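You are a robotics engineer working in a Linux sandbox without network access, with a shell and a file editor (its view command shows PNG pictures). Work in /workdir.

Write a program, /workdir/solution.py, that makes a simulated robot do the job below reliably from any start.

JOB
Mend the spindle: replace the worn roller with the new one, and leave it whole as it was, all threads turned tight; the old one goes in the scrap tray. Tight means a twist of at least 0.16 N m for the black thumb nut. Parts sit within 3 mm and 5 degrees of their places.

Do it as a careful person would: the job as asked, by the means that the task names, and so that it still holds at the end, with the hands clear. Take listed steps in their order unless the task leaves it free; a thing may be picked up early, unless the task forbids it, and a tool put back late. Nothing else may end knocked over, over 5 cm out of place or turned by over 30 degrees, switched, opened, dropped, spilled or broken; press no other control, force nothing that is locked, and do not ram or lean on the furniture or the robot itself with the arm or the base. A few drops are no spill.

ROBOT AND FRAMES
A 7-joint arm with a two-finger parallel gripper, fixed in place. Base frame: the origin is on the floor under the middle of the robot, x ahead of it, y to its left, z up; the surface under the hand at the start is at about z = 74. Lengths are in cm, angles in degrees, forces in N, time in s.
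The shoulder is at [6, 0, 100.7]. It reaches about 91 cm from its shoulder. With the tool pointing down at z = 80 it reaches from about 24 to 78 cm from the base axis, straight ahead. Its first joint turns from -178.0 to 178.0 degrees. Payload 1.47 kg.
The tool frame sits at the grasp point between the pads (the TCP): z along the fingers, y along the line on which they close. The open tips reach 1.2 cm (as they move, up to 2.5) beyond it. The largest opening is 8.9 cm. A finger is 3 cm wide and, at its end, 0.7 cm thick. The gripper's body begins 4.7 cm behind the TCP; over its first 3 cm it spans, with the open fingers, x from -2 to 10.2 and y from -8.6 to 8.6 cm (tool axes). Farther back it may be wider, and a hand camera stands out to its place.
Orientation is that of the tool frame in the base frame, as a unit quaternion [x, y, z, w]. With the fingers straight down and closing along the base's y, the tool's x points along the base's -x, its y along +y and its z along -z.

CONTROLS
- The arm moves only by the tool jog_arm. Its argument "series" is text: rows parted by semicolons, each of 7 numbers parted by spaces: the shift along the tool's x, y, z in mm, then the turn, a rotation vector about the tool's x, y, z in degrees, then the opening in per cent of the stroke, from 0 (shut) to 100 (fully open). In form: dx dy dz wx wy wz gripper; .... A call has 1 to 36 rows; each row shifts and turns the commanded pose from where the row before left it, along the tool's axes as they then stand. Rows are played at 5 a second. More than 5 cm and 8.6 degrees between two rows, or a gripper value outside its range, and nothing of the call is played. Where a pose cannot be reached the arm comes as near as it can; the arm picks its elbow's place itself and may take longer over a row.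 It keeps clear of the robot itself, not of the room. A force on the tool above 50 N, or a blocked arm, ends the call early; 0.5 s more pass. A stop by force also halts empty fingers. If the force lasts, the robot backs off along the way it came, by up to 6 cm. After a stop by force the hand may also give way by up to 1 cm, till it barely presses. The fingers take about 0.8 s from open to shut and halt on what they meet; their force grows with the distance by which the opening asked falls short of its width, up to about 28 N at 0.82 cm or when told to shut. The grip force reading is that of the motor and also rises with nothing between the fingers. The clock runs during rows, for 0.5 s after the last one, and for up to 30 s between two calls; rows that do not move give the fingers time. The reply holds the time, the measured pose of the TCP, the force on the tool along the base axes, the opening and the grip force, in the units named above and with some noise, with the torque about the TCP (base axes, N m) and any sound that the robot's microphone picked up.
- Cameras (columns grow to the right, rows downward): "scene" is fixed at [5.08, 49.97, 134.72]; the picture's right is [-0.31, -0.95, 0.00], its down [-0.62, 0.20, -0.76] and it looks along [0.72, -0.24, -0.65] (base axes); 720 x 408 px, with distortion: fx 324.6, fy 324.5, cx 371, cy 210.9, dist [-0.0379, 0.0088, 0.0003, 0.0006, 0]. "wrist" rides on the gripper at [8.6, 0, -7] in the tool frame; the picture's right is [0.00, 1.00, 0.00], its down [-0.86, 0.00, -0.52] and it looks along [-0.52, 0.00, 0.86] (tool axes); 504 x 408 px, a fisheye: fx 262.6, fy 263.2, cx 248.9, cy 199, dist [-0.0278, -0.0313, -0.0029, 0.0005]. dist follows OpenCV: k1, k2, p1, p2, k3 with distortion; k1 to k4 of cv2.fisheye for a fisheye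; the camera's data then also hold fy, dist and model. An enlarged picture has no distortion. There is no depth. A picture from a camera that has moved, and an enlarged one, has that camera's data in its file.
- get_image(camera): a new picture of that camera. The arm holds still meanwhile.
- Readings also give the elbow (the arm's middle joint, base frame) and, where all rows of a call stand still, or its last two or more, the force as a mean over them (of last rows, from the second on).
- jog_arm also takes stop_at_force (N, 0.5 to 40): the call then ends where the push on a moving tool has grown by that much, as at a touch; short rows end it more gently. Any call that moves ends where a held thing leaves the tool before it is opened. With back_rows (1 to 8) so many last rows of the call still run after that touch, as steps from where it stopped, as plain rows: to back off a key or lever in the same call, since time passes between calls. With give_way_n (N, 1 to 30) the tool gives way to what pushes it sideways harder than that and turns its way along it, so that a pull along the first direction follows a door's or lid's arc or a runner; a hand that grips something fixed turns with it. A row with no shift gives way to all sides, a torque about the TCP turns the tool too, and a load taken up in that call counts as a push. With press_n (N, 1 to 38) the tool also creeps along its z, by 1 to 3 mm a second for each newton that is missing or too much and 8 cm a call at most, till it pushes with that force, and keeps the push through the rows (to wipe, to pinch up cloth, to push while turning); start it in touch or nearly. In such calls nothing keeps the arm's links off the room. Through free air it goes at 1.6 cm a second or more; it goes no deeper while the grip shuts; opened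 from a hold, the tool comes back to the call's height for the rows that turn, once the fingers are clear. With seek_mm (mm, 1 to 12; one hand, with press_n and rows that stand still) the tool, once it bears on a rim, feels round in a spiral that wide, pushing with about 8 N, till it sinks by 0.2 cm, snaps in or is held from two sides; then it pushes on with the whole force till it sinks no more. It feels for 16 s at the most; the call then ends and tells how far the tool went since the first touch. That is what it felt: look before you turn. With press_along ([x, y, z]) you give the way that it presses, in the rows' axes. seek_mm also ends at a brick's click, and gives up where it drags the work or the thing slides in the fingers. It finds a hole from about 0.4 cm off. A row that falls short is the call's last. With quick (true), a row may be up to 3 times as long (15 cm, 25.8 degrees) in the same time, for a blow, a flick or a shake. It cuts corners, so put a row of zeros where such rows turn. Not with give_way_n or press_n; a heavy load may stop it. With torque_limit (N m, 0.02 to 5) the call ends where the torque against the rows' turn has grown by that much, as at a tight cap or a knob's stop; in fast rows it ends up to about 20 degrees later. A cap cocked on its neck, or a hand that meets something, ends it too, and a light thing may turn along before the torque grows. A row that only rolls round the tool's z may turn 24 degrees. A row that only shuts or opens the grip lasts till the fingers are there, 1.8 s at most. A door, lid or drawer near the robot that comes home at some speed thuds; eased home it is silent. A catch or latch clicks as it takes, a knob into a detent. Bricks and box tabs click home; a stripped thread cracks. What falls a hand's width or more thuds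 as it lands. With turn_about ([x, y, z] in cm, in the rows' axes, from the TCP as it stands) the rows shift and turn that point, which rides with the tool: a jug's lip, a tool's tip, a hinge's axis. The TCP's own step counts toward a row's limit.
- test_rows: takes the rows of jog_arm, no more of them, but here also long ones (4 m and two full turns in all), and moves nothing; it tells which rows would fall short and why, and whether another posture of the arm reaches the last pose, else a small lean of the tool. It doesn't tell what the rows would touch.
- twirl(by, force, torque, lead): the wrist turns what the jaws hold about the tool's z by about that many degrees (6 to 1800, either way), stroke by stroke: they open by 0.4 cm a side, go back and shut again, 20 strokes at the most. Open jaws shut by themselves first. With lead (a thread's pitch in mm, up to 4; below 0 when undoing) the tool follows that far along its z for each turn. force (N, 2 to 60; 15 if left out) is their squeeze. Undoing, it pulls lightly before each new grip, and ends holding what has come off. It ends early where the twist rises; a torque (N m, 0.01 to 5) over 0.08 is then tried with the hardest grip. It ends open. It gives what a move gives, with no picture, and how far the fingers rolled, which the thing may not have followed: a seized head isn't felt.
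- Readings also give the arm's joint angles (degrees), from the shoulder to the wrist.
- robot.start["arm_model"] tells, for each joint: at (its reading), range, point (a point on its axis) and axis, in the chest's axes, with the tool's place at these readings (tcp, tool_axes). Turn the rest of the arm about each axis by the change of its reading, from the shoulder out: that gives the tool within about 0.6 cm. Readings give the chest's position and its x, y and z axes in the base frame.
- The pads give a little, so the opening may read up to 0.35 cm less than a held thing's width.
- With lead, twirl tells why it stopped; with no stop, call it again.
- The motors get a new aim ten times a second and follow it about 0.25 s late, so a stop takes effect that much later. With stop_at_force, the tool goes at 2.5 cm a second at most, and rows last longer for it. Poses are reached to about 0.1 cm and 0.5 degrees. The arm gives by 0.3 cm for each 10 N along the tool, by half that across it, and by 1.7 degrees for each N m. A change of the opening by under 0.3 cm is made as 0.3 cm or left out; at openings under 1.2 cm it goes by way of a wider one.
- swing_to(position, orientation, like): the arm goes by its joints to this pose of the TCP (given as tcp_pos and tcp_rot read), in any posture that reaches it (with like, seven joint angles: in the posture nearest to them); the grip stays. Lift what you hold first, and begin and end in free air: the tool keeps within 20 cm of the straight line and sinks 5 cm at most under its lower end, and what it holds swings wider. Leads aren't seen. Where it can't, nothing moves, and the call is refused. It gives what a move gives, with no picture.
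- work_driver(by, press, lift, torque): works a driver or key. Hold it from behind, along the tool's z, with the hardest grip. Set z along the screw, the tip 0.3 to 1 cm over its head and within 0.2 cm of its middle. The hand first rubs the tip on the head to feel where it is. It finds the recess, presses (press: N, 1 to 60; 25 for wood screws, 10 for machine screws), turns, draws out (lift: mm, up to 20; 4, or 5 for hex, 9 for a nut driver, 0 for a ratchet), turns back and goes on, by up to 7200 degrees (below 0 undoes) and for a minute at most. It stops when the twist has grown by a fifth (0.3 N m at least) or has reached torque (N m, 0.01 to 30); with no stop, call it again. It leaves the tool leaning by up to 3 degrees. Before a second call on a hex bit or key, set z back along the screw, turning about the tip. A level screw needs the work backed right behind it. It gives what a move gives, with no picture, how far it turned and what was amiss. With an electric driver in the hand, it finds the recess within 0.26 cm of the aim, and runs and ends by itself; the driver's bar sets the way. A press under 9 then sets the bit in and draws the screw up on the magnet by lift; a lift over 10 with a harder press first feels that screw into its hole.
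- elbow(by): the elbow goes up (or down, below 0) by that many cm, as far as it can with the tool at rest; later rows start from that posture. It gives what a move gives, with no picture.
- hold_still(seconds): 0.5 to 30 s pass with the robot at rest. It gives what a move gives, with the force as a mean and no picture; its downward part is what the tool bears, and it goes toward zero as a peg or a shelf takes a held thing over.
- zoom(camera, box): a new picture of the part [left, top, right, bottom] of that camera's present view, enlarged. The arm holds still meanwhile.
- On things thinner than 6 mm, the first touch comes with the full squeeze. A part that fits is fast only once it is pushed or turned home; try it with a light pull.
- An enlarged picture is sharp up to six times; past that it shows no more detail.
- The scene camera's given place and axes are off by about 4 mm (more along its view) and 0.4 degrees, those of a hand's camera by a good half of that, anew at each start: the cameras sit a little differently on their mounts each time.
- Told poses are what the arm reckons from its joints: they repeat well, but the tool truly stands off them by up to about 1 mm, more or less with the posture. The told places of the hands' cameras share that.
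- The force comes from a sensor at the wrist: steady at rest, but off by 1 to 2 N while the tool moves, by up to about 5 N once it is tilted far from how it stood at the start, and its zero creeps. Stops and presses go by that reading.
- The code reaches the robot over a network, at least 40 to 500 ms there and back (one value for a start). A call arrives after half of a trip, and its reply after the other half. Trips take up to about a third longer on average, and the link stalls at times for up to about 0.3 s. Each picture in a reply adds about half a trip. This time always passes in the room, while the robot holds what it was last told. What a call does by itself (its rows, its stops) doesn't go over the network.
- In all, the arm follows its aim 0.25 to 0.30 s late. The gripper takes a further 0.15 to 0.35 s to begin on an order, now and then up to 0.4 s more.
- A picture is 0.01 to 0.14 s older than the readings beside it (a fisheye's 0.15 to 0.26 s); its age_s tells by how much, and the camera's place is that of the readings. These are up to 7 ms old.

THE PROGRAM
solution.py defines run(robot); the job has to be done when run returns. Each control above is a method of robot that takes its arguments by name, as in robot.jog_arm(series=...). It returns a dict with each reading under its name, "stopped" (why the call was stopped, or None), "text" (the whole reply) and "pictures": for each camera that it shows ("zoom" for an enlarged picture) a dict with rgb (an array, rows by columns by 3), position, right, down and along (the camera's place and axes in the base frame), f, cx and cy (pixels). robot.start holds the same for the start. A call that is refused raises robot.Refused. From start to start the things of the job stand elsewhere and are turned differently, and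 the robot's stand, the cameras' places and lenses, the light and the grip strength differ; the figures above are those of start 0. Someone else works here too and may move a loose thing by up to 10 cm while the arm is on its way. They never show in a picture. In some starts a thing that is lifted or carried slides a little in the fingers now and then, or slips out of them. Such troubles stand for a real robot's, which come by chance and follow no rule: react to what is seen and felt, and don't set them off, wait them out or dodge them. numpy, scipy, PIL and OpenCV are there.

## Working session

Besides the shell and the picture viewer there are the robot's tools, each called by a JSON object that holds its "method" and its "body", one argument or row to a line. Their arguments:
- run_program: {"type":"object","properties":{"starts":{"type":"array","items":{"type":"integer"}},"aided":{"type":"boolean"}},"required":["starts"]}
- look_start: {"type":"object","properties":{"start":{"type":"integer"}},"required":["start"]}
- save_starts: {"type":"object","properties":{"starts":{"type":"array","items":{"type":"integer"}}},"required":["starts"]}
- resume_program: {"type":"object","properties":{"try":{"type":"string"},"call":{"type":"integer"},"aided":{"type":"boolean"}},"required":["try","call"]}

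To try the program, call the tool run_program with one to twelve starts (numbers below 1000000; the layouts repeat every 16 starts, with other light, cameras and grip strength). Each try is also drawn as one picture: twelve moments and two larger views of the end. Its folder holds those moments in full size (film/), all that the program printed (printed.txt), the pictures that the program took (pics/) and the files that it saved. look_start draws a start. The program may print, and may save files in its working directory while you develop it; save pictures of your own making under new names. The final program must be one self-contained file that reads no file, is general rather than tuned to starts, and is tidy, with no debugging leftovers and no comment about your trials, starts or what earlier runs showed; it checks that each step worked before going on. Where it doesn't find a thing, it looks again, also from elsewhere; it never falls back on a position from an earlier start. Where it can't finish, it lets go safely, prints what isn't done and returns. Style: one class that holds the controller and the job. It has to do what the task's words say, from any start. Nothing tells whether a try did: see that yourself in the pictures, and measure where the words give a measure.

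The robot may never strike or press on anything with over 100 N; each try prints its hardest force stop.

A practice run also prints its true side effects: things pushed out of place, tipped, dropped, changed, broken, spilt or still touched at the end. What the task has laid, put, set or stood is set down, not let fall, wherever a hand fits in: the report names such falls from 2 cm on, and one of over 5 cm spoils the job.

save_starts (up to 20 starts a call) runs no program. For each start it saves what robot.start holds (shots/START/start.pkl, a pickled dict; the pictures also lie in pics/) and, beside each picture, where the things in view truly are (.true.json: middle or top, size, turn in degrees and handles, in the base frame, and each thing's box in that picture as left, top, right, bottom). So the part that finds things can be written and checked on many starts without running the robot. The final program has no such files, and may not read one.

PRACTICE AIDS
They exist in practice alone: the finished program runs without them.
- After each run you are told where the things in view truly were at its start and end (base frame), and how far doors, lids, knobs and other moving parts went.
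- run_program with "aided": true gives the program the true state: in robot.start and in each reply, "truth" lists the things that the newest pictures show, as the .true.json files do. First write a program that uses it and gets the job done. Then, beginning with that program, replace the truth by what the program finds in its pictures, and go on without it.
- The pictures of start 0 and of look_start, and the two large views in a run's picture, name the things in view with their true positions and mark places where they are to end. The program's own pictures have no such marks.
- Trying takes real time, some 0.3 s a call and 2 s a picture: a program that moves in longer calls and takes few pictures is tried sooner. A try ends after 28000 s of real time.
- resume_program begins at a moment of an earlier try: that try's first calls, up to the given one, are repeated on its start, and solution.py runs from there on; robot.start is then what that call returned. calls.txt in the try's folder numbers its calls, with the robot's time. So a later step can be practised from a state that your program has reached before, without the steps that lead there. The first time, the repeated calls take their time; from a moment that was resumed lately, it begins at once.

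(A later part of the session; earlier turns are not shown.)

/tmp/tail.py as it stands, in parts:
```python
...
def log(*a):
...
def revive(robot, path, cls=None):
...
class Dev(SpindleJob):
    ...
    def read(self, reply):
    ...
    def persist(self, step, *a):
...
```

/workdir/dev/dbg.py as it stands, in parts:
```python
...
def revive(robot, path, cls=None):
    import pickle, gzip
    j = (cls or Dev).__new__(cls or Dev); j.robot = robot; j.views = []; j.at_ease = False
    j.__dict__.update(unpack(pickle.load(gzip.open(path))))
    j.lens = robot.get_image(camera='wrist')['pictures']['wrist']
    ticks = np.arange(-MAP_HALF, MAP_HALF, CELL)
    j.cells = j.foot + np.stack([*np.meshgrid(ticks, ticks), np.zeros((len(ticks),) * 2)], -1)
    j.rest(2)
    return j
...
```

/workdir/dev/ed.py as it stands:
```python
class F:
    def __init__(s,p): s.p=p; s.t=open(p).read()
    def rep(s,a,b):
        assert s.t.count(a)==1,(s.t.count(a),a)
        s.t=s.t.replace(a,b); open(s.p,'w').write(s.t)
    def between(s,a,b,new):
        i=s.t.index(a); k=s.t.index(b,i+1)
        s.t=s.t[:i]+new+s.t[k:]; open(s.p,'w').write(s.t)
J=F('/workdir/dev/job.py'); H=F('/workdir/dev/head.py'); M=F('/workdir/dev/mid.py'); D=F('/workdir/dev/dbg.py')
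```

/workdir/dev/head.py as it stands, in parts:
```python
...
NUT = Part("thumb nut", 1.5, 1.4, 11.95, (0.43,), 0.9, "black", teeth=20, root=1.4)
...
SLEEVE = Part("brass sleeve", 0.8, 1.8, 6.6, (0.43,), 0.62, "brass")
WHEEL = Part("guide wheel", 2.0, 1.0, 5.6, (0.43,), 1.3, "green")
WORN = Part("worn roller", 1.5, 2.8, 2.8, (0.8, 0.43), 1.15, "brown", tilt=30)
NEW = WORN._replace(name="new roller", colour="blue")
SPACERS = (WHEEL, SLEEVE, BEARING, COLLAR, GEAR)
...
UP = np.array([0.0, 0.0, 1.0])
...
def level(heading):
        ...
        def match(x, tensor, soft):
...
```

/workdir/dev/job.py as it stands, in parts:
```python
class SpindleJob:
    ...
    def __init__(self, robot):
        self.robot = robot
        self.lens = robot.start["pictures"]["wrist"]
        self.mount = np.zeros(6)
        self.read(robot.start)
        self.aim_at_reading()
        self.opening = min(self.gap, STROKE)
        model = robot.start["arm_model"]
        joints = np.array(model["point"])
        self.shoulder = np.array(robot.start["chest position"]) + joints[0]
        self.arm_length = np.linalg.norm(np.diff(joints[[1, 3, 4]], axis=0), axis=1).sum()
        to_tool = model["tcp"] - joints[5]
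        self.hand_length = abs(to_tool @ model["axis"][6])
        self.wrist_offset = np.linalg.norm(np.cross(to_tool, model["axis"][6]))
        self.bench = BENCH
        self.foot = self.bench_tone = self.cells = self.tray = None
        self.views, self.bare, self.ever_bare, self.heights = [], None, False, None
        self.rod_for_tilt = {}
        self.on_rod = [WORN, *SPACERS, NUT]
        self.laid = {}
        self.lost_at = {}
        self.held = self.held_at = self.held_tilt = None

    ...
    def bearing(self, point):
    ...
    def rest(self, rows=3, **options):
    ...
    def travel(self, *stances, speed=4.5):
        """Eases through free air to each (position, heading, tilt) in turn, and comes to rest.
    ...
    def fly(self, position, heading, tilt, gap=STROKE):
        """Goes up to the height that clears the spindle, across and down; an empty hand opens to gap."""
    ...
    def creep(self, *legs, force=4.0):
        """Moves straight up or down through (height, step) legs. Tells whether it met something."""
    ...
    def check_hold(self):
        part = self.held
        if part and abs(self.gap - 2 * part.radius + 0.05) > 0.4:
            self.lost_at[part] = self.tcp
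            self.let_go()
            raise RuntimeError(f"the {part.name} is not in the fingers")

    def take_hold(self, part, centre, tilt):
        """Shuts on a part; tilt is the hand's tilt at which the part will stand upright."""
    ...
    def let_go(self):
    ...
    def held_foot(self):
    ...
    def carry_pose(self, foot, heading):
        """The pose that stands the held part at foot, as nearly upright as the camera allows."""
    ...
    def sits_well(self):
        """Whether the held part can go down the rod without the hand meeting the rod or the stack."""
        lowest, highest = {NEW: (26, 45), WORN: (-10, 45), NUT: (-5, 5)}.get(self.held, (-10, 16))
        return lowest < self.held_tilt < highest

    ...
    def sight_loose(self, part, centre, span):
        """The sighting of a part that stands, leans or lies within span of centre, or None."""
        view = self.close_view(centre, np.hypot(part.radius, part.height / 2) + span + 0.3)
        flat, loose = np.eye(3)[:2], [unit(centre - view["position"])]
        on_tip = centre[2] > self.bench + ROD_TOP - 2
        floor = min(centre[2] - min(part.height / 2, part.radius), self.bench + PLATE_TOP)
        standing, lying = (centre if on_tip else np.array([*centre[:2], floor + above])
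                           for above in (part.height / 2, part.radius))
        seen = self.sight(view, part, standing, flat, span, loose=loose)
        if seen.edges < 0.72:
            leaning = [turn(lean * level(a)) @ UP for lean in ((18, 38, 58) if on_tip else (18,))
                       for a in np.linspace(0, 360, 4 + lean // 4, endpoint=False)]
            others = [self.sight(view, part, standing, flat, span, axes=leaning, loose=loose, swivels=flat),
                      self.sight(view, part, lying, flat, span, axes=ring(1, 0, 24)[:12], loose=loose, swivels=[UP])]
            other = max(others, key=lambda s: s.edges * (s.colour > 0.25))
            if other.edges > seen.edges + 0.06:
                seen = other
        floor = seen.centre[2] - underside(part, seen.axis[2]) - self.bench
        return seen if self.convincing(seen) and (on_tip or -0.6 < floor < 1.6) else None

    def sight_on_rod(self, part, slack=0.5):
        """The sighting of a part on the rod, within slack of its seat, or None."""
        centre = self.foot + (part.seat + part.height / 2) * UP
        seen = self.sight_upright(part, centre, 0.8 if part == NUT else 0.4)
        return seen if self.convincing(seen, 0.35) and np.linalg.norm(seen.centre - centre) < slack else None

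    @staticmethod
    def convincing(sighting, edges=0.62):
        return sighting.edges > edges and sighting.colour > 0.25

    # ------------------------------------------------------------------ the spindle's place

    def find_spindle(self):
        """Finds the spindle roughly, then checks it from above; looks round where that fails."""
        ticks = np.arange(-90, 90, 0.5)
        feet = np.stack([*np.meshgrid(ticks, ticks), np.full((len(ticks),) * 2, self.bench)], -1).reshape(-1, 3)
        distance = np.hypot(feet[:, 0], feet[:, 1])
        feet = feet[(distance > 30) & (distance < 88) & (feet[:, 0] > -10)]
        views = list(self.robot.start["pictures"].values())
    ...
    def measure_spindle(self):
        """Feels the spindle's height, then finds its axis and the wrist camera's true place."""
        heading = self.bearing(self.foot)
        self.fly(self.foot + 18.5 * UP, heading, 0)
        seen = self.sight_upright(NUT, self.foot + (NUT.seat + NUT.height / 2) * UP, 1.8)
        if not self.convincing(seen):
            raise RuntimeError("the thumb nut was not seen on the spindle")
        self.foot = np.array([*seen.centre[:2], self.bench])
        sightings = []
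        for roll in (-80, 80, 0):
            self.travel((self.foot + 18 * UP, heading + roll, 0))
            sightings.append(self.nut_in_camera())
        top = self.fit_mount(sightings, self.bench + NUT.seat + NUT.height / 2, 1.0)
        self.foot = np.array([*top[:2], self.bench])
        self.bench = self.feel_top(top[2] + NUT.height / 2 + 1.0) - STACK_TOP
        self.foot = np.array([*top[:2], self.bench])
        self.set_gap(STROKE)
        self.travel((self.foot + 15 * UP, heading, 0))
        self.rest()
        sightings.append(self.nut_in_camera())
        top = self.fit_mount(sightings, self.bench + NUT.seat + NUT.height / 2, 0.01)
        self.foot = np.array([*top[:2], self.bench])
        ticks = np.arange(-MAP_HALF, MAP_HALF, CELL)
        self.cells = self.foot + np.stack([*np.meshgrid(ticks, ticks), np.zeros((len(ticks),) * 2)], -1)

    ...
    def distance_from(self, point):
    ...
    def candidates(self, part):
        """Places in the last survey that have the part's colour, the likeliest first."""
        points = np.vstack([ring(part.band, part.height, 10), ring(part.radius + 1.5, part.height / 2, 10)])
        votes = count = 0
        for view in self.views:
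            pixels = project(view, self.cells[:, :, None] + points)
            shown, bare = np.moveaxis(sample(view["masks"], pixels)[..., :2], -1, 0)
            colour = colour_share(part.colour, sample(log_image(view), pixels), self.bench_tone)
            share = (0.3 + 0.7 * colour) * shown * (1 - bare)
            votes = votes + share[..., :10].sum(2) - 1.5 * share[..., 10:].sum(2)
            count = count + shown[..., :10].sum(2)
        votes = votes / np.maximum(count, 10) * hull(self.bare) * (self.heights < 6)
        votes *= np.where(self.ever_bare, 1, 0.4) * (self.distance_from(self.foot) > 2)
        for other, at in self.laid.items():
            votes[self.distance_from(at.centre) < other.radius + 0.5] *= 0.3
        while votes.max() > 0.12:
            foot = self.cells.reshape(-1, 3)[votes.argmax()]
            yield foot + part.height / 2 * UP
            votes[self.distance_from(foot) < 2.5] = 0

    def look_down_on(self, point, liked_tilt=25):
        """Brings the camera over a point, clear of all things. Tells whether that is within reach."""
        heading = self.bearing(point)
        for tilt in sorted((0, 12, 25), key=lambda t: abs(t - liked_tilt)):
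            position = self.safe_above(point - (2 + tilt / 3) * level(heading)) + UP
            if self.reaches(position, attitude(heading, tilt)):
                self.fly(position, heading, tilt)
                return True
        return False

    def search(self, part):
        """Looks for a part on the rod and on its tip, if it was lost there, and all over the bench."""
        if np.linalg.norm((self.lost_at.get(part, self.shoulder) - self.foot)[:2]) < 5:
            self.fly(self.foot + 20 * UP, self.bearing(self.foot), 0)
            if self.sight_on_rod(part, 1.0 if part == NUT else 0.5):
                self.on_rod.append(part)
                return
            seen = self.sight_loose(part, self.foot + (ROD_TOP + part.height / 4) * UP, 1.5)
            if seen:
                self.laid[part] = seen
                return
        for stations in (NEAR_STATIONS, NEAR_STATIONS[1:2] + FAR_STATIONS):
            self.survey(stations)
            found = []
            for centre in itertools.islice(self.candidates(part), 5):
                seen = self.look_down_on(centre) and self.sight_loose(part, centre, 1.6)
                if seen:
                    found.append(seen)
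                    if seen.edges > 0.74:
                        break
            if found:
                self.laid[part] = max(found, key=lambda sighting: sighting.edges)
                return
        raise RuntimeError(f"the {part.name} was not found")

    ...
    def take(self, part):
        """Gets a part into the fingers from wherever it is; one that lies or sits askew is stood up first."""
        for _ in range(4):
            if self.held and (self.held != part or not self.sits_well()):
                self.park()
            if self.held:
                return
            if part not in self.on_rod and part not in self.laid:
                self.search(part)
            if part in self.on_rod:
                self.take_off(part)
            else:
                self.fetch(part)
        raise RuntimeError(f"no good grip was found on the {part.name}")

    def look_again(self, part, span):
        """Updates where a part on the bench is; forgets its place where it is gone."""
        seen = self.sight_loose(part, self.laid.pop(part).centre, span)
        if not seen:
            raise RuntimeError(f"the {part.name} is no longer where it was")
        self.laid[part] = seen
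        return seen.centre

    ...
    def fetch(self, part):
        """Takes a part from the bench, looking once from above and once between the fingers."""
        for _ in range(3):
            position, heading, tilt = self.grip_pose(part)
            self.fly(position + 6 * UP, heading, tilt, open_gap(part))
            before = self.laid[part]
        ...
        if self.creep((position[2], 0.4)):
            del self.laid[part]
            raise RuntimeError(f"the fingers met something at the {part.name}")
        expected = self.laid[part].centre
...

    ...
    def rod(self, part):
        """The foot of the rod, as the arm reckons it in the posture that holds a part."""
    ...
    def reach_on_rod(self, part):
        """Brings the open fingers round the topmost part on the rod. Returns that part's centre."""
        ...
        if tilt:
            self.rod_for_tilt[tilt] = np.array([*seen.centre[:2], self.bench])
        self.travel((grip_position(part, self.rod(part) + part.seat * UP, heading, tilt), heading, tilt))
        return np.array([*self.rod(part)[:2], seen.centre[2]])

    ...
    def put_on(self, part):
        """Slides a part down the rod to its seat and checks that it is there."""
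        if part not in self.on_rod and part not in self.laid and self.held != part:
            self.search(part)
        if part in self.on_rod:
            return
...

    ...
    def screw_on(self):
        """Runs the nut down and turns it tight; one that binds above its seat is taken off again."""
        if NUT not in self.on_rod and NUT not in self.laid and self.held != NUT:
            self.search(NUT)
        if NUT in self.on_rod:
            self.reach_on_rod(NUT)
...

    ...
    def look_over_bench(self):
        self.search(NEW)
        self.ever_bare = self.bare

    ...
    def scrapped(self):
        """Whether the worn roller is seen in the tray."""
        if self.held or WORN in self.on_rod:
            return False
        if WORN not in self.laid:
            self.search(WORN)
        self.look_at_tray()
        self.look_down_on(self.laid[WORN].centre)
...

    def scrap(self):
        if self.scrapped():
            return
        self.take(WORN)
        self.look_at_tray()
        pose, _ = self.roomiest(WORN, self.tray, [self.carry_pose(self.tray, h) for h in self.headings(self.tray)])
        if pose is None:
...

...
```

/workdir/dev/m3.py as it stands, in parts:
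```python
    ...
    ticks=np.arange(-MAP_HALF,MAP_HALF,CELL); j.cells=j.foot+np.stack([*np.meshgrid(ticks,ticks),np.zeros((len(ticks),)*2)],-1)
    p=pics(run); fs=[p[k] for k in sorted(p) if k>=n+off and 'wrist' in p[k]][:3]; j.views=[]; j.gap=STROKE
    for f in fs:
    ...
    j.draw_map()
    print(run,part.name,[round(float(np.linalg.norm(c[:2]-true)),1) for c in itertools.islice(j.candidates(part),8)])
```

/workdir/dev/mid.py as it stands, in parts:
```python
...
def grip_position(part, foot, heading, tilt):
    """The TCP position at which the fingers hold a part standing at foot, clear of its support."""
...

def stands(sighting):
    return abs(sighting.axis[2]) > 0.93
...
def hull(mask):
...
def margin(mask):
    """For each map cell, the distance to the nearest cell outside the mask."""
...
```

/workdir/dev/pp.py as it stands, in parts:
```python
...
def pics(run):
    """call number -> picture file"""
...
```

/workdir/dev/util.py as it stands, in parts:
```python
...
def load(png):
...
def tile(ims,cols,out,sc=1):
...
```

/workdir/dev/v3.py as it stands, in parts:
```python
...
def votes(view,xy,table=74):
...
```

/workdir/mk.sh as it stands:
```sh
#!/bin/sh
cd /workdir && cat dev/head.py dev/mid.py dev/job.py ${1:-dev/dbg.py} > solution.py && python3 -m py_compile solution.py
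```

```bash
cd /workdir && cut -c1-140 $(ls -d runs/* | tail -1)/log.txt | grep -vE "e0\.[0-4]|twist " | head -110
```

```text
[3] t509 STEP put_on new roller
  [6] t512 sight new roller c[67.9  10.97 87.17] d[ 0.76  0.4  -0.09] ax[0.55 0.28 0.79] e0.88 col1.00
  room 1.8 at [67.13 10.58 88.  ] roll 17 tilt 55
  [8] t521 sight new roller c[67.96 11.   87.19] d[0.07 0.03 0.03] ax[0.55 0.28 0.79] e0.86 col1.00
  [11] t532 sight new roller c[67.94 11.01 87.19] d[-0.02  0.01 -0.  ] ax[0.55 0.28 0.79] e0.90 col1.00
  room 1.9 at [54.66  0.92 76.93] roll -89 tilt -25
  [23] t561 sight new roller c[54.82  2.51 75.32] d[ 0.18  0.94 -0.14] ax[-0.  1.  0.] e0.84 col1.00
  room 1.3 at [54.82  1.46 76.82] roll 88 tilt 55
  [27] t584 sight new roller c[54.84  2.5  75.39] d[ 0.02 -0.02 -0.03] ax[-0.  1.  0.] e0.82 col1.00
  [30] t595 sight new roller c[54.81  2.46 75.4 ] d[-0.03 -0.04 -0.09] ax[-0.  1.  0.] e0.86 col1.00
  room 2.0 at [54.68  0.36 76.87] roll -89 tilt -25
  [42] t629 sight new roller c[54.67  1.29 75.31] d[ 0.03 -0.28 -0.05] ax[0. 0. 1.] e0.88 col1.00
  room 2.0 at [54.68  0.65 77.08] roll 91 tilt 30
  [46] t643 sight new roller c[54.67  1.3  75.36] d[-0.    0.01  0.05] ax[0. 0. 1.] e0.87 col1.00
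  [49] t648 sight new roller c[54.65  1.28 75.33] d[-0.02 -0.03 -0.04] ax[0. 0. 1.] e0.86 col1.00
  [54] t656 sight new roller c[54.62  1.25 90.18] d[-0.06 -0.05  0.  ] ax[-0.  0.  1.] e0.87 col1.00
  held [-0.4  -0.06  1.85] 30
  slide_on height 2.79 seat 2.8 F [0.1 0.7 1. ] miss [0.07 0.01 0.02]
  [62] t680 sight new roller c[67.09 10.54 78.15] d[-0.05 -0.03 -0.01] ax[0. 0. 1.] e0.69 col0.88
  room 1.8 at [56.11 22.1  76.58] roll -45 tilt 0
  [65] t687 sight guide wheel c[56.16 22.11 74.41] d[0.05 0.01 0.01] ax[0. 0. 1.] e0.85 col1.00
MISGRIP guide wheel true [-0.73  0.01  2.44] 6 believed [0.   0.   2.17] 0
[70] t697 STEP put_on guide wheel
  [72] t700 sight guide wheel c[55.89 22.2  89.58] d[-0.72  0.23 -0.23] ax[ 0.09 -0.04  1.  ] e0.77 col1.00
  held [-0.75  0.05  2.4 ] 5.7
  slide_on height 5.57 seat 5.6 F [-0.3  0.4  0.8] miss [ 0.01 -0.02  0.02]
  [79] t719 sight guide wheel c[67.15 10.59 80.01] d[ 0.01  0.02 -0.05] ax[0. 0. 1.] e0.74 col1.00
RECOVERED guide wheel 5.6801555132910835
  room 2.2 at [57.59  6.57 76.71] roll -45 tilt 0
  [82] t726 sight brass sleeve c[57.62  6.53 74.86] d[ 0.03 -0.04 -0.06] ax[0. 0. 1.] e0.84 col1.00
MISGRIP brass sleeve true [-0.56 -0.01  2.53] 12 believed [0.   0.   1.85] 0
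[87] t736 STEP put_on brass sleeve
  [89] t738 sight brass sleeve c[57.14  6.77 89.41] d[-0.43  0.3  -0.65] ax[ 0.16 -0.12  0.98] e0.89 col1.00
  held [-0.52  0.03  2.5 ] 11.8
  slide_on height 6.63 seat 6.6 F [-0.6  0.4  1. ] miss [ 0.02  0.02 -0.02]
  [96] t757 sight brass sleeve c[67.17 10.56 81.45] d[ 0.03 -0.02 -0.01] ax[0. 0. 1.] e0.68 col0.79
RECOVERED brass sleeve 11.778569186758375
  room 1.8 at [65.69 -0.98 76.71] roll 0 tilt 0
  [99] t762 sight ball bearing c[65.67 -0.98 74.48] d[-0.02  0.01 -0.03] ax[0. 0. 1.] e0.77 col1.00
MISGRIP ball bearing true [0.95 0.03 2.39] -15 believed [0.   0.   2.23] 0
[104] t772 STEP put_on ball bearing
  [106] t775 sight ball bearing c[66.27 -0.94 89.61] d[ 0.96 -0.03 -0.12] ax[-0.26  0.    0.97] e0.85 col1.00
  held [0.96 0.02 2.35] -15.2
[106] t775 TROUBLE the ball bearing sits askew in the fingers [65.32 -0.91 91.96]
[106] t775 STEP put_on ball bearing
  room 1.5 at [65.35 -0.83 77.03] roll -15 tilt -15
  [114] t792 sight ball bearing c[65.65 -0.92 74.48] d[ 0.01  0.   -0.03] ax[0. 0. 1.] e0.78 col1.00
  room 1.8 at [65.65 -0.92 76.71] roll 0 tilt 0
  [117] t798 sight ball bearing c[65.69 -0.96 74.51] d[ 0.04 -0.04  0.03] ax[0. 0. 1.] e0.77 col1.00
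  [120] t802 sight ball bearing c[65.67 -0.92 74.49] d[-0.02  0.04 -0.02] ax[0. 0. 1.] e0.86 col1.00
  [125] t810 sight ball bearing c[65.71 -0.98 89.75] d[-0.04 -0.02 -0.02] ax[-0.    0.01  1.  ] e0.86 col1.00
  held [-0.02  0.02  2.14] 0
  slide_on height 8.42 seat 8.4 F [-0.3  0.4  1.2] miss [0.01 0.01 0.04]
  [132] t827 sight ball bearing c[67.13 10.58 82.87] d[-0.01  0.01 -0.04] ax[0. 0. 1.] e0.78 col0.79
RECOVERED ball bearing 0
  room 1.8 at [58.7  16.08 76.69] roll -15 tilt 0
  [135] t832 sight collar c[58.69 16.08 74.52] d[-0.  0. -0.] ax[0. 0. 1.] e0.88 col1.00
MISGRIP collar true [-0.67 -0.01  2.48] 0 believed [0.   0.   2.17] 0
[140] t841 STEP put_on collar
  [142] t844 sight collar c[58.68 16.06 89.45] d[-0.68 -0.04 -0.31] ax[0. 0. 1.] e0.85 col1.00
  held [-0.68  0.01  2.49] 0
  slide_on height 9.48 seat 9.5 F [-2.2  0.5  5.7] miss [ 0.01  0.02 -0.07]
  [149] t859 sight collar c[67.13 10.54 83.98] d[-0.01 -0.03 -0.08] ax[0. 0. 1.] e0.75 col1.00
RECOVERED collar 0
  room 2.5 at [63.53 20.1  76.61] roll 90 tilt 0
  [152] t868 sight drive gear c[63.51 20.08 74.58] d[-0.02 -0.01  0.01] ax[0. 0. 1.] e0.86 col1.00
MISGRIP drive gear true [ 0.24 -0.07  2.46] 3 believed [0.   0.   2.03] 0
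[157] t878 STEP put_on drive gear
  [159] t880 sight drive gear c[63.52 19.86 89.42] d[-0.1   0.17 -0.51] ax[-0.02  0.05  1.  ] e0.81 col1.00
  held [ 0.2  -0.04  2.54] 3.3
  slide_on height 10.67 seat 10.7 F [-0.4  0.7  6.4] miss [-0.01  0.01  0.  ]
  [166] t900 sight drive gear c[67.14 10.51 85.23] d[-0.   -0.07 -0.03] ax[0. 0. 1.] e0.60 col1.00
RECOVERED drive gear 3.250474818126449
  room 2.4 at [61.04  2.57 76.66] roll 15 tilt 0
  [169] t905 sight thumb nut c[61.06  2.58 74.71] d[0.02 0.01 0.05] ax[0. 0. 1.] e0.86 col1.00
MISGRIP thumb nut true [-0.68  0.05  2.3 ] 8 believed [0.   0.   1.95] 0
[174] t915 STEP screw_on
  [176] t918 sight thumb nut c[60.74  2.52 89.6 ] d[-0.64 -0.22 -0.44] ax[0.13 0.04 0.99] e0.85 col1.00
  held [-0.68  0.02  2.39] 8.0
[176] t918 TROUBLE the thumb nut sits askew in the fingers [61.38  2.74 91.99]
[176] t918 STEP screw_on
  room 2.3 at [61.48  2.6  77.12] roll 0 tilt 8
  [184] t935 sight thumb nut c[61.17  2.54 74.65] d[ 0.03 -0.03 -0.01] ax[0. 0. 1.] e0.81 col1.00
  room 2.5 at [61.17  2.54 76.66] roll 15 tilt 0
  [187] t941 sight thumb nut c[61.16  2.57 74.69] d[-0.01  0.03  0.04] ax[0. 0. 1.] e0.85 col1.00
  [190] t946 sight thumb nut c[61.14  2.55 74.66] d[-0.02 -0.02 -0.03] ax[0. 0. 1.] e0.83 col1.00
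  [195] t954 sight thumb nut c[61.14  2.54 89.98] d[-0.01 -0.01 -0.02] ax[-0. -0.  1.] e0.84 col1.00
  held [-0.05  0.    1.99] 0
  slide_on height 12.47 seat 11.95 F [-0.3  0.6  0.8] miss [-0.01 -0.    0.01]
  [205] t1082 sight thumb nut c[67.08 10.58 86.58] d[-0.06  0.01 -0.03] ax[0. 0. 1.] e0.87 col1.00
  [209] t1089 sight thumb nut c[67.11 10.59 86.58] d[-0.03  0.02 -0.03] ax[0. 0. 1.] e0.87 col1.00
RECOVERED thumb nut 0
[290] t1167 STEP withdraw
```

```bash
cd /workdir && grep "twist " runs/022_start28/log.txt | awk '{printf "%s/%s ", $2,$4}'; echo; python3 - <<'E'
import re,glob,numpy as np,collections
T=collections.defaultdict(list)
for f in sorted(glob.glob('/workdir/runs/017*/log.txt')):
    seen=set(); B=[]
    for l in open(f):
        m=re.match(r'\s+\[(\d+)\] t\d+ sight (.*?) c\[(.*?)\] d\[(.*?)\] ax\[(.*?)\] e([\d.]+) col([\d.]+)',l)
        if m and m[1] not in seen:
            seen.add(m[1]); z=float(m[3].split()[2]); e=float(m[6])
            if e>0.45: T[m[2],'bench' if z<77 else 'hand' if z>88.5 else 'rod'].append(e)
            if m[2]=='ball bearing': B.append(e)
    print(f.split('/')[-2],B)
for k in sorted(T): print(k,len(T[k]),np.sort(T[k])[:4],np.median(T[k]))
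E
python3 - <<'E'
import sys; sys.path.insert(0,'/workdir/dev')
from pp import *
import re
ims=[]
for run in ('017_start28','017_start26','017_start31'):
    p=pics(run)
    ns=[int(m[1]) for m in re.finditer(r'\[(\d+)\] t\d+ sight ball bearing c\[\S*\s*\S+\s+\S+\s+74',open(f'/workdir/runs/{run}/log.txt').read())][:2]
    ims+=[load(p[n-1])['rgb'] for n in ns]
tile(ims[:4],4,'/tmp/b.png',0.7)
E
```

```text
{'by':/'lead': {'by':/'lead': t1081/the {'by':/'lead': 0.01/4.36 0.16/3.0 0.11/3.0 0.19/3.0 0.10/3.0 0.13/2.96 0.05/2.96 0.07/2.96 -0.01/2.92 0.06/2.92 -0.05/2.92 -0.08/2.88 0.14/2.88 0.24/2.84 0.39/2.84 
017_start16 [0.74, 0.82, 0.79, 0.93, 0.85, 0.77]
017_start20 [0.73, 0.76, 0.77, 0.85, 0.87, 0.76]
017_start23 [0.72, 0.9, 0.91, 0.94, 0.83, 0.73]
017_start25 [0.73, 0.7, 0.69, 0.87, 0.84, 0.75]
017_start26 [0.76, 0.75, 0.75, 0.88, 0.9, 0.77]
017_start27 [0.7, 0.74, 0.74, 0.87, 0.82, 0.75]
017_start28 [0.73, 0.73, 0.76, 0.85, 0.86, 0.76]
017_start29 []
017_start30 [0.74, 0.81, 0.79, 0.9, 0.87, 0.77]
017_start31 [0.76, 0.87, 0.87, 0.92, 0.88, 0.79]
('ball bearing', 'bench') 27 [0.69 0.7  0.73 0.74] 0.82
('ball bearing', 'hand') 9 [0.82 0.83 0.84 0.85] 0.86
('ball bearing', 'rod') 18 [0.7  0.72 0.73 0.73] 0.75
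('brass sleeve', 'bench') 27 [0.8  0.81 0.81 0.81] 0.84
('brass sleeve', 'hand') 9 [0.85 0.86 0.87 0.88] 0.88
('brass sleeve', 'rod') 18 [0.68 0.68 0.68 0.69] 0.715
('collar', 'bench') 27 [0.84 0.85 0.86 0.86] 0.87
('collar', 'hand') 9 [0.79 0.81 0.82 0.83] 0.84
('collar', 'rod') 18 [0.72 0.73 0.73 0.73] 0.74
('drive gear', 'bench') 30 [0.79 0.8  0.8  0.8 ] 0.84
('drive gear', 'hand') 10 [0.68 0.71 0.71 0.74] 0.74
('drive gear', 'rod') 18 [0.51 0.57 0.59 0.59] 0.65
('guide wheel', 'bench') 27 [0.8  0.8  0.81 0.81] 0.84
('guide wheel', 'hand') 10 [0.77 0.77 0.8  0.8 ] 0.825
('guide wheel', 'rod') 18 [0.65 0.68 0.68 0.68] 0.695
('new roller', 'bench') 28 [0.84 0.86 0.86 0.86] 0.88
('new roller', 'hand') 9 [0.85 0.86 0.87 0.88] 0.89
('new roller', 'rod') 9 [0.65 0.67 0.69 0.69] 0.7
('thumb nut', 'bench') 34 [0.75 0.75 0.76 0.76] 0.795
('thumb nut', 'hand') 10 [0.67 0.74 0.75 0.76] 0.815
('thumb nut', 'rod') 78 [0.79 0.8  0.8  0.81] 0.85
('worn roller', 'bench') 27 [0.83 0.83 0.84 0.84] 0.86
('worn roller', 'rod') 9 [0.66 0.68 0.68 0.69] 0.7
```

View /tmp/b.png

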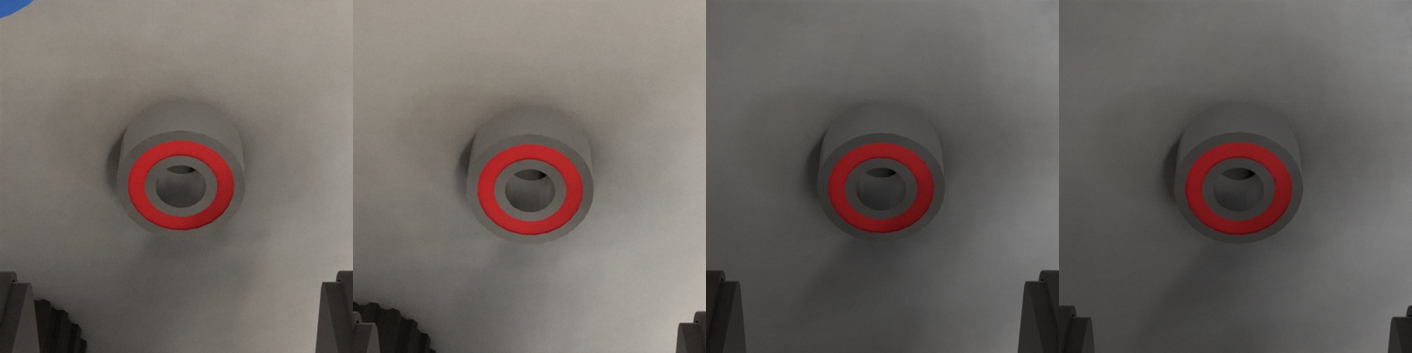

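```bash
cd /workdir && cat > /tmp/e.py <<'E'
import sys; sys.path.insert(0,'/workdir/dev')
from ed import *
J.rep('''    @staticmethod
    def convincing(sighting, edges=0.62):
        return sighting.edges > edges and sighting.colour > 0.25

''','')
M.rep('''def stands(sighting):''','''def convincing(sighting, edges):
    return sighting.edges > edges and sighting.colour > 0.25


def stands(sighting):''')
J.rep("return seen if self.convincing(seen) and (on_tip or -0.6 < floor < 1.6) else None",
      "supported = on_tip or -0.6 < floor < 1.6\n        return seen if supported and convincing(seen, 0.55 if seen.axis[2] > 0.99 else 0.63) else None")
J.rep("self.convincing(seen, 0.35)","convincing(seen, 0.35)")
J.rep("if not self.convincing(seen):","if not convincing(seen, 0.45):")
J.rep('''        """Whether the held part can go down the rod without the hand meeting the rod or the stack."""
        lowest, highest = {NEW: (26, 45), WORN: (-10, 45), NUT: (-5, 5)}.get(self.held, (-10, 16))
''','''        """Whether the held part can go down the rod with the hand clear of it; the nut must turn true."""
        if self.held == NUT:
            return abs(self.held_tilt) < 3 and abs(self.held_at[0]) < 0.2
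        lowest, highest = {NEW: (26, 45), WORN: (-10, 45)}.get(self.held, (-10, 16))
''')
J.rep('''    def search(self, part):
        """Looks for a part on the rod and on its tip, if it was lost there, and all over the bench."""
''','''    def locate(self, part):
        """Looks for a part whose place isn't known: on the rod, if it was lost there, and on the bench."""
        if part == self.held or part in self.on_rod or part in self.laid:
            return
''')
J.rep('''            if part not in self.on_rod and part not in self.laid:
                self.search(part)
''','''            self.locate(part)
''')
J.rep('''        if part not in self.on_rod and part not in self.laid and self.held != part:
            self.search(part)
''','''        self.locate(part)
''')
J.rep('''        if NUT not in self.on_rod and NUT not in self.laid and self.held != NUT:
            self.search(NUT)
''','''        self.locate(NUT)
''')
J.rep("        self.search(NEW)\n","        self.locate(NEW)\n")
J.rep('''        if self.held or WORN in self.on_rod:
            return False
        if WORN not in self.laid:
            self.search(WORN)
''','''        self.locate(WORN)
        if WORN not in self.laid:
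            return False
''')
J.rep('''        self.travel((grip_position(part, self.rod(part) + part.seat * UP, heading, tilt), heading, tilt))
''','''        seat = max(part.seat, seen.centre[2] - part.height / 2 - self.bench - 0.15)
        self.travel((grip_position(part, self.rod(part) + seat * UP, heading, tilt), heading, tilt))
''')
E
python3 /tmp/e.py; grep -n "search" dev/job.py
cat > dev/x7.py <<'E'
def lose(j):
    j.lost_at[j.held] = j.tcp; log('LOSE', j.held.name, j.tcp); j.let_go(); j.rest(5)
def run(robot):
    j = revive(robot, '/workdir/runs/017_start28/state_135.gz')
    try:
        c = j.reach_on_rod(WORN); j.on_rod.remove(WORN); j.take_hold(WORN, c, 30); j.creep((j.tcp[2] + 5, 0.4), force=14); lose(j)
        log('scrapped', j.scrapped())
        j.take(WORN)
        j.fly(*j.carry_pose(j.tray + 12 * UP, j.bearing(j.tray))); lose(j)
        j.tray = j.tray + [0, 7, 0]
        j.persist(j.scrap)
        j.persist(j.put_on, NEW)
        j.take(WHEEL)
        j.fly(*j.carry_pose(j.foot + 4.6 * level(j.bearing(j.foot) + 160) + 14 * UP, j.bearing(j.foot))); lose(j)
        j.persist(j.put_on, WHEEL)
        j.take(SLEEVE)
        j.fly(*j.carry_pose(j.tray + 2.9 * level(-45) + 8 * UP, j.bearing(j.tray))); lose(j)
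        for p in SPACERS[1:]: j.persist(j.put_on, p)
        j.take(NUT)
        j.fly(*j.carry_pose(j.foot + 13.3 * UP, j.bearing(j.foot))); lose(j)
        j.persist(j.screw_on)
    except RuntimeError as e:
        print('FAILED', e)
    j.persist(j.withdraw)
E
(cat dev/dbg.py dev/x7.py; echo "TRIES=3") > /tmp/tail.py && ./mk.sh /tmp/tail.py
```

```text
428:        """A search tree of points that fill all things but the part at foot and what it rests on."""
```

{"method": "resume_program", "body": {
  "try": "017_start28",
  "call": 134
}}

```text
start 28: the program ran to its end; ended at 937 s after 238 calls; force stops 0; side effects: feed roller worn was dropped, not set down; picture: runs/023_start28/film.png
truly, at the start (base frame, cm): new roller middle [71.0, 1.8, 75.4], turned -33.0 degrees; green guide wheel middle [67.2, 10.6, 80.1], turned -45.0 degrees; brass sleeve middle [67.2, 10.6, 81.5], turned -45.0 degrees; ball bearing middle [67.2, 10.6, 82.9], turned -45.0 degrees; orange collar middle [67.2, 10.6, 84.1], turned -45.0 degrees; white drive gear middle [67.2, 10.6, 85.3], turned -45.0 degrees; black thumb nut middle [67.2, 10.6, 86.7], turned -45.0 degrees; worn roller middle [67.2, 10.6, 78.2], turned -45.0 degrees; scrap tray top [49.1, 10.3, 74.4], turned -45.0 degrees
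truly, at the end (base frame, cm): new roller middle [67.1, 10.6, 78.2], turned -69.0 degrees; green guide wheel middle [67.2, 10.6, 80.1], turned -40.0 degrees; brass sleeve middle [51.6, 8.1, 75.3], turned -44.0 degrees; ball bearing middle [65.7, -1.0, 74.5], turned -56.0 degrees; orange collar middle [58.8, 16.1, 74.6], turned -53.0 degrees; white drive gear middle [63.6, 20.1, 74.6], turned 54.0 degrees; black thumb nut middle [61.1, 2.6, 74.7], turned -38.0 degrees; worn roller middle [49.3, 10.7, 75.8], turned -61.0 degrees; scrap tray top [49.1, 10.2, 74.4], turned -45.0 degrees; scrap tray middle [49.1, 10.2, 75.2], turned -45.0 degrees; feed spindle leaflet middle [84.8, 22.9, 87.3], turned -49.0 degrees
truly, parts that move: teal box inner wall turns from 90 (shut) to 0 (open) degrees: 0 at the start, 0 to 0 on the way, 0 at the end; teal box right front ear turns from 90 (shut) to 0 (open) degrees: -0 at the start, -0 to -0 on the way, -0 at the end; door lever turns from 0 (shut) to 40 (open) degrees: -0 at the start, -0 to -0 on the way, -0 at the end; teal box wall top turns from 90 (shut) to 0 (open) degrees: -0 at the start, -0 to -0 on the way, -0 at the end
Trying again: the brass sleeve was not found.
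Trying again: the brass sleeve was not found.
FAILED the brass sleeve was not found
```

```bash
cd /workdir && cut -c1-140 $(ls -d runs/* | tail -1)/log.txt | grep -vE "e0\.[0-4]|  twist " | head -100
```

```text
  [7] t436 sight worn roller c[67.11 10.62 78.12] d[-0.03  0.05 -0.04] ax[0. 0. 1.] e0.71 col0.88
LOSE worn roller [66.51 10.51 84.94]
  [17] t453 sight worn roller c[67.15 10.53 78.18] d[ 0.01 -0.04  0.02] ax[0. 0. 1.] e0.69 col0.88
scrapped False
  [20] t462 sight worn roller c[67.1  10.56 78.12] d[-0.04 -0.02 -0.04] ax[0. 0. 1.] e0.70 col0.88
LOSE worn roller [48.72 10.36 89.6 ]
[29] t483 STEP scrap
  [38] t498 sight worn roller c[ 79.62 -21.78  75.27] d[ 1.48 -2.35 -0.19] ax[0.72 0.69 0.  ] e0.67 col0.00
  [40] t506 sight worn roller c[43.04 15.53 74.  ] d[ 0.9  -0.54 -1.46] ax[-0.75  0.67  0.  ] e0.51 col0.00
  [42] t514 sight worn roller c[89.23 -5.83 74.  ] d[ 0.09 -0.9  -1.46] ax[0.71 0.7  0.  ] e0.63 col0.53
  [58] t553 sight worn roller c[ 79.37 -21.57  75.36] d[ 1.24 -2.14 -0.1 ] ax[0.71 0.7  0.  ] e0.63 col0.00
  [60] t559 sight worn roller c[89.18 -5.85 74.39] d[ 0.05 -1.42 -1.07] ax[0.71 0.7  0.  ] e0.64 col0.46
  [62] t566 sight worn roller c[49.34 10.68 75.67] d[0.2  0.11 0.31] ax[0. 0. 1.] e0.86 col1.00
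  [66] t570 sight worn roller c[49.32 10.68 75.69] d[-0.03  0.    0.03] ax[0. 0. 1.] e0.86 col1.00
[66] t570 STEP put_on new roller
  room 2.1 at [70.58  1.26 77.08] roll 45 tilt 30
  [68] t576 sight new roller c[70.97  1.81 75.33] d[-0.05  0.08  0.04] ax[0. 0. 1.] e0.87 col1.00
  [71] t580 sight new roller c[70.95  1.79 75.36] d[-0.02 -0.02  0.02] ax[0. 0. 1.] e0.88 col1.00
  [76] t589 sight new roller c[70.87  1.78 90.21] d[ 0.    0.03 -0.01] ax[0. 0. 1.] e0.89 col1.00
  held [-0.3  -0.02  1.77] 30
  slide_on height 2.81 seat 2.8 F [0.5 0.5 0.9] miss [-0.   -0.04 -0.02]
  [84] t608 sight new roller c[67.1  10.56 78.18] d[-0.04 -0.01  0.02] ax[0. 0. 1.] e0.70 col0.88
  room 1.8 at [56.11 22.1  76.58] roll -60 tilt 0
  [87] t616 sight guide wheel c[56.13 22.09 74.42] d[ 0.02 -0.01  0.02] ax[0. 0. 1.] e0.83 col1.00
  [90] t620 sight guide wheel c[56.12 22.13 74.47] d[-0.01  0.04  0.05] ax[0. 0. 1.] e0.85 col1.00
LOSE guide wheel [62.67 11.39 90.64]
[98] t636 STEP put_on guide wheel
  [110] t656 sight guide wheel c[62.63 11.41 75.24] d[-0.   -0.67  0.78] ax[0. 0. 1.] e0.86 col1.00
  room 0.3 at [62.63 11.41 77.36] roll 0 tilt 0
  room 0.9 at [62.03 11.44 77.79] roll -15 tilt 30
  [112] t659 sight guide wheel c[62.59 11.39 75.22] d[-0.04 -0.02  0.16] ax[0. 0. 1.] e0.88 col1.00
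  [115] t663 sight guide wheel c[62.54 11.41 75.23] d[-0.05  0.02  0.17] ax[0. 0. 1.] e0.88 col1.00
  room 2.2 at [71.16  0.78 77.02] roll 30 tilt 30
  [127] t687 sight guide wheel c[71.73  1.18 74.39] d[ 0.09  0.1  -0.07] ax[0. 0. 1.] e0.84 col1.00
  room 2.3 at [71.73  1.18 76.58] roll 60 tilt 0
  [130] t694 sight guide wheel c[71.7   1.12 74.4 ] d[-0.02 -0.05  0.01] ax[0. 0. 1.] e0.82 col1.00
  [133] t698 sight guide wheel c[71.71  1.14 74.44] d[0.   0.02 0.03] ax[0. 0. 1.] e0.86 col1.00
  [138] t707 sight guide wheel c[71.69  1.17 89.77] d[-0.01  0.03 -0.02] ax[-0. -0.  1.] e0.87 col1.00
  held [ 0.01 -0.02  2.17] 0
  slide_on height 5.55 seat 5.6 F [-3.3  0.3  5.6] miss [ 0.01  0.01 -0.  ]
  [145] t725 sight guide wheel c[67.14 10.56 80.01] d[ 0.   -0.02 -0.05] ax[0. 0. 1.] e0.72 col1.00
  room 2.2 at [57.59  6.57 76.71] roll -45 tilt 0
  [148] t732 sight brass sleeve c[57.62  6.52 74.86] d[ 0.03 -0.04 -0.06] ax[0. 0. 1.] e0.84 col1.00
  [151] t737 sight brass sleeve c[57.61  6.53 74.88] d[-0.01  0.01 -0.07] ax[0. 0. 1.] e0.87 col1.00
LOSE brass sleeve [51.55  8.12 85.16]
[159] t754 STEP put_on brass sleeve
  [170] t775 sight brass sleeve c[88.12 -5.51 74.83] d[ 0.98 -1.59 -0.03] ax[0.68 0.73 0.  ] e0.52 col0.00
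[186] t812 TROUBLE the brass sleeve was not found [ 74.5  -13.83  92.94]
[186] t812 STEP put_on brass sleeve
  [196] t834 sight brass sleeve c[88.1  -5.51 74.91] d[ 0.96 -1.59  0.05] ax[0.68 0.73 0.  ] e0.53 col0.00
[212] t871 TROUBLE the brass sleeve was not found [ 75.03 -14.31  92.97]
[212] t871 STEP put_on brass sleeve
[238] t930 TROUBLE the brass sleeve was not found [ 74.49 -13.86  92.96]
[238] t930 STEP withdraw
```

```bash
cd /workdir && cat > /tmp/e.py <<'E'
import sys; sys.path.insert(0,'/workdir/dev')
from ed import *
J.rep("self.views, self.bare, self.ever_bare, self.heights = [], None, False, None","self.views, self.bare, self.heights, self.once_free = [], None, None, False")
J.rep("self.ever_bare = self.bare","self.once_free = self.heights < 1")
J.between("        votes = votes / np.maximum(count, 10)","    def look_down_on(",'''        votes = votes / np.maximum(count, 10) * (margin(hull(self.bare)) > 1) * (self.heights < 6)
        votes *= np.where(self.once_free, 1, 0.4) * (self.distance_from(self.foot) > 2)
        for other, at in self.laid.items():
            votes[self.distance_from(at.centre) < other.radius + 0.5] *= 0.3
        votes *= votes > 0.12
        if part in self.lost_at:
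            away = self.distance_from(self.lost_at[part])
            votes /= 1 + away / 15
            below = np.unravel_index(away.argmin(), away.shape)
            votes[below] = max(votes[below], 0.25)
        while votes.any():
            foot = self.cells.reshape(-1, 3)[votes.argmax()]
            yield foot + part.height / 2 * UP
            votes[self.distance_from(foot) < 2] = 0

''')
J.rep('''        seen = self.sight_loose(part, self.laid.pop(part).centre, span)
        if not seen:
''','''        centre = self.laid.pop(part).centre
        seen = self.sight_loose(part, centre, span)
        if not seen:
            self.lost_at[part] = centre
''')
J.rep("            del self.laid[part]\n","            self.lost_at[part] = self.laid.pop(part).centre\n")
J.rep('''            self.lost_at[part] = self.tcp
            self.let_go()''','''            self.lost_at[part] = self.held_foot()
            self.let_go()''')
J.rep('''    def scrap(self):
        if self.scrapped():
            return
''','''    def scrap(self):
        """Stands the worn roller in the tray; one that has fallen in is taken up and set down anew."""
        self.locate(WORN)
        if self.lost_at.pop(WORN, None) is None and self.scrapped():
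            return
''')
D.rep("    j.lens = robot","    if 'ever_bare' in j.__dict__: j.once_free = j.heights < 1\n    j.lens = robot")
E
python3 /tmp/e.py
python3 - <<'E'
t=open('/workdir/dev/m3.py').read()
t=t.replace("CASES=[","CASES=[('023_start28',29,134,WORN,(49.3,10.7)),('023_start28',159,134,SLEEVE,(51.6,8.1)),('023_start28',98,134,WHEEL,(62.6,11.4)),")
t=t.replace("    p=pics(run);","    j.once_free=j.heights<1 if run!='023_start28' else pickle.load(gzip.open('runs/017_start28/state_135.gz'))['heights']<1\n    p=pics(run);")
t=t.replace("    print(run","    a=[round(float(np.linalg.norm(c[:2]-true)),1) for c in itertools.islice(j.candidates(part),4)]; j.lost_at={}\n    print(a,run")
open('/workdir/dev/m3.py','w').write(t)
E
python3 dev/m3.py
```

```text
[0.2, 11.0, 8.6, 12.6] 023_start28 worn roller [0.2, 41.7, 55.9, 42.8, 11.0, 57.4, 40.3, 8.6]
[0.0, 40.4, 37.5, 44.5] 023_start28 brass sleeve [40.4, 37.5, 53.3, 52.8, 58.9, 44.5, 51.3]
[0.2, 2.4, 2.0, 29.0] 023_start28 guide wheel [0.3, 1.8, 29.0, 26.8, 26.0, 2.0, 9.5]
[1.5, 19.5, 22.4, 28.1] 019_start28 ball bearing [22.4, 19.5, 28.1, 35.5, 37.4, 0.5, 26.6, 25.4]
[0.4, 1.7, 31.5, 47.6] 019_start28 new roller [0.4, 47.6, 31.5, 48.9, 44.2, 41.3, 25.2, 45.0]
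[0.5, 10.0, 45.7, 39.5] 019_start28 brass sleeve [0.5, 45.7, 53.5, 39.5, 61.1, 50.0, 55.6, 10.0]
[0.3, 3.8, 1.7, 2.0] 019_start28 guide wheel [0.3, 1.7, 13.9, 2.0, 11.8, 11.3, 23.0]
[0.2, 7.2, 10.0, 13.9] 017_start29 thumb nut [0.2, 10.0, 7.2, 13.9, 23.1, 38.8, 14.3, 21.2]
[0.3, 11.4, 15.7, 10.2] 017_start20 drive gear [0.3, 11.4, 15.7, 10.2, 18.4, 10.2, 48.5, 1.7]
[0.5, 13.3, 10.2, 7.5] 017_start23 drive gear [0.5, 13.3, 10.2, 7.5, 50.7, 9.8, 14.4, 30.0]
[2.6, 0.6, 2.2, 13.6] 016_start3 new roller [2.6, 0.6, 17.9, 2.2, 25.2, 32.5, 13.6, 21.7]
[0.2, 20.3] 016_start3 collar [0.2, 20.3]
[0.4, 1.7, 9.4, 6.4] 016_start8 drive gear [0.4, 9.4, 13.6, 6.9, 6.6, 11.9, 13.4, 1.7]
```

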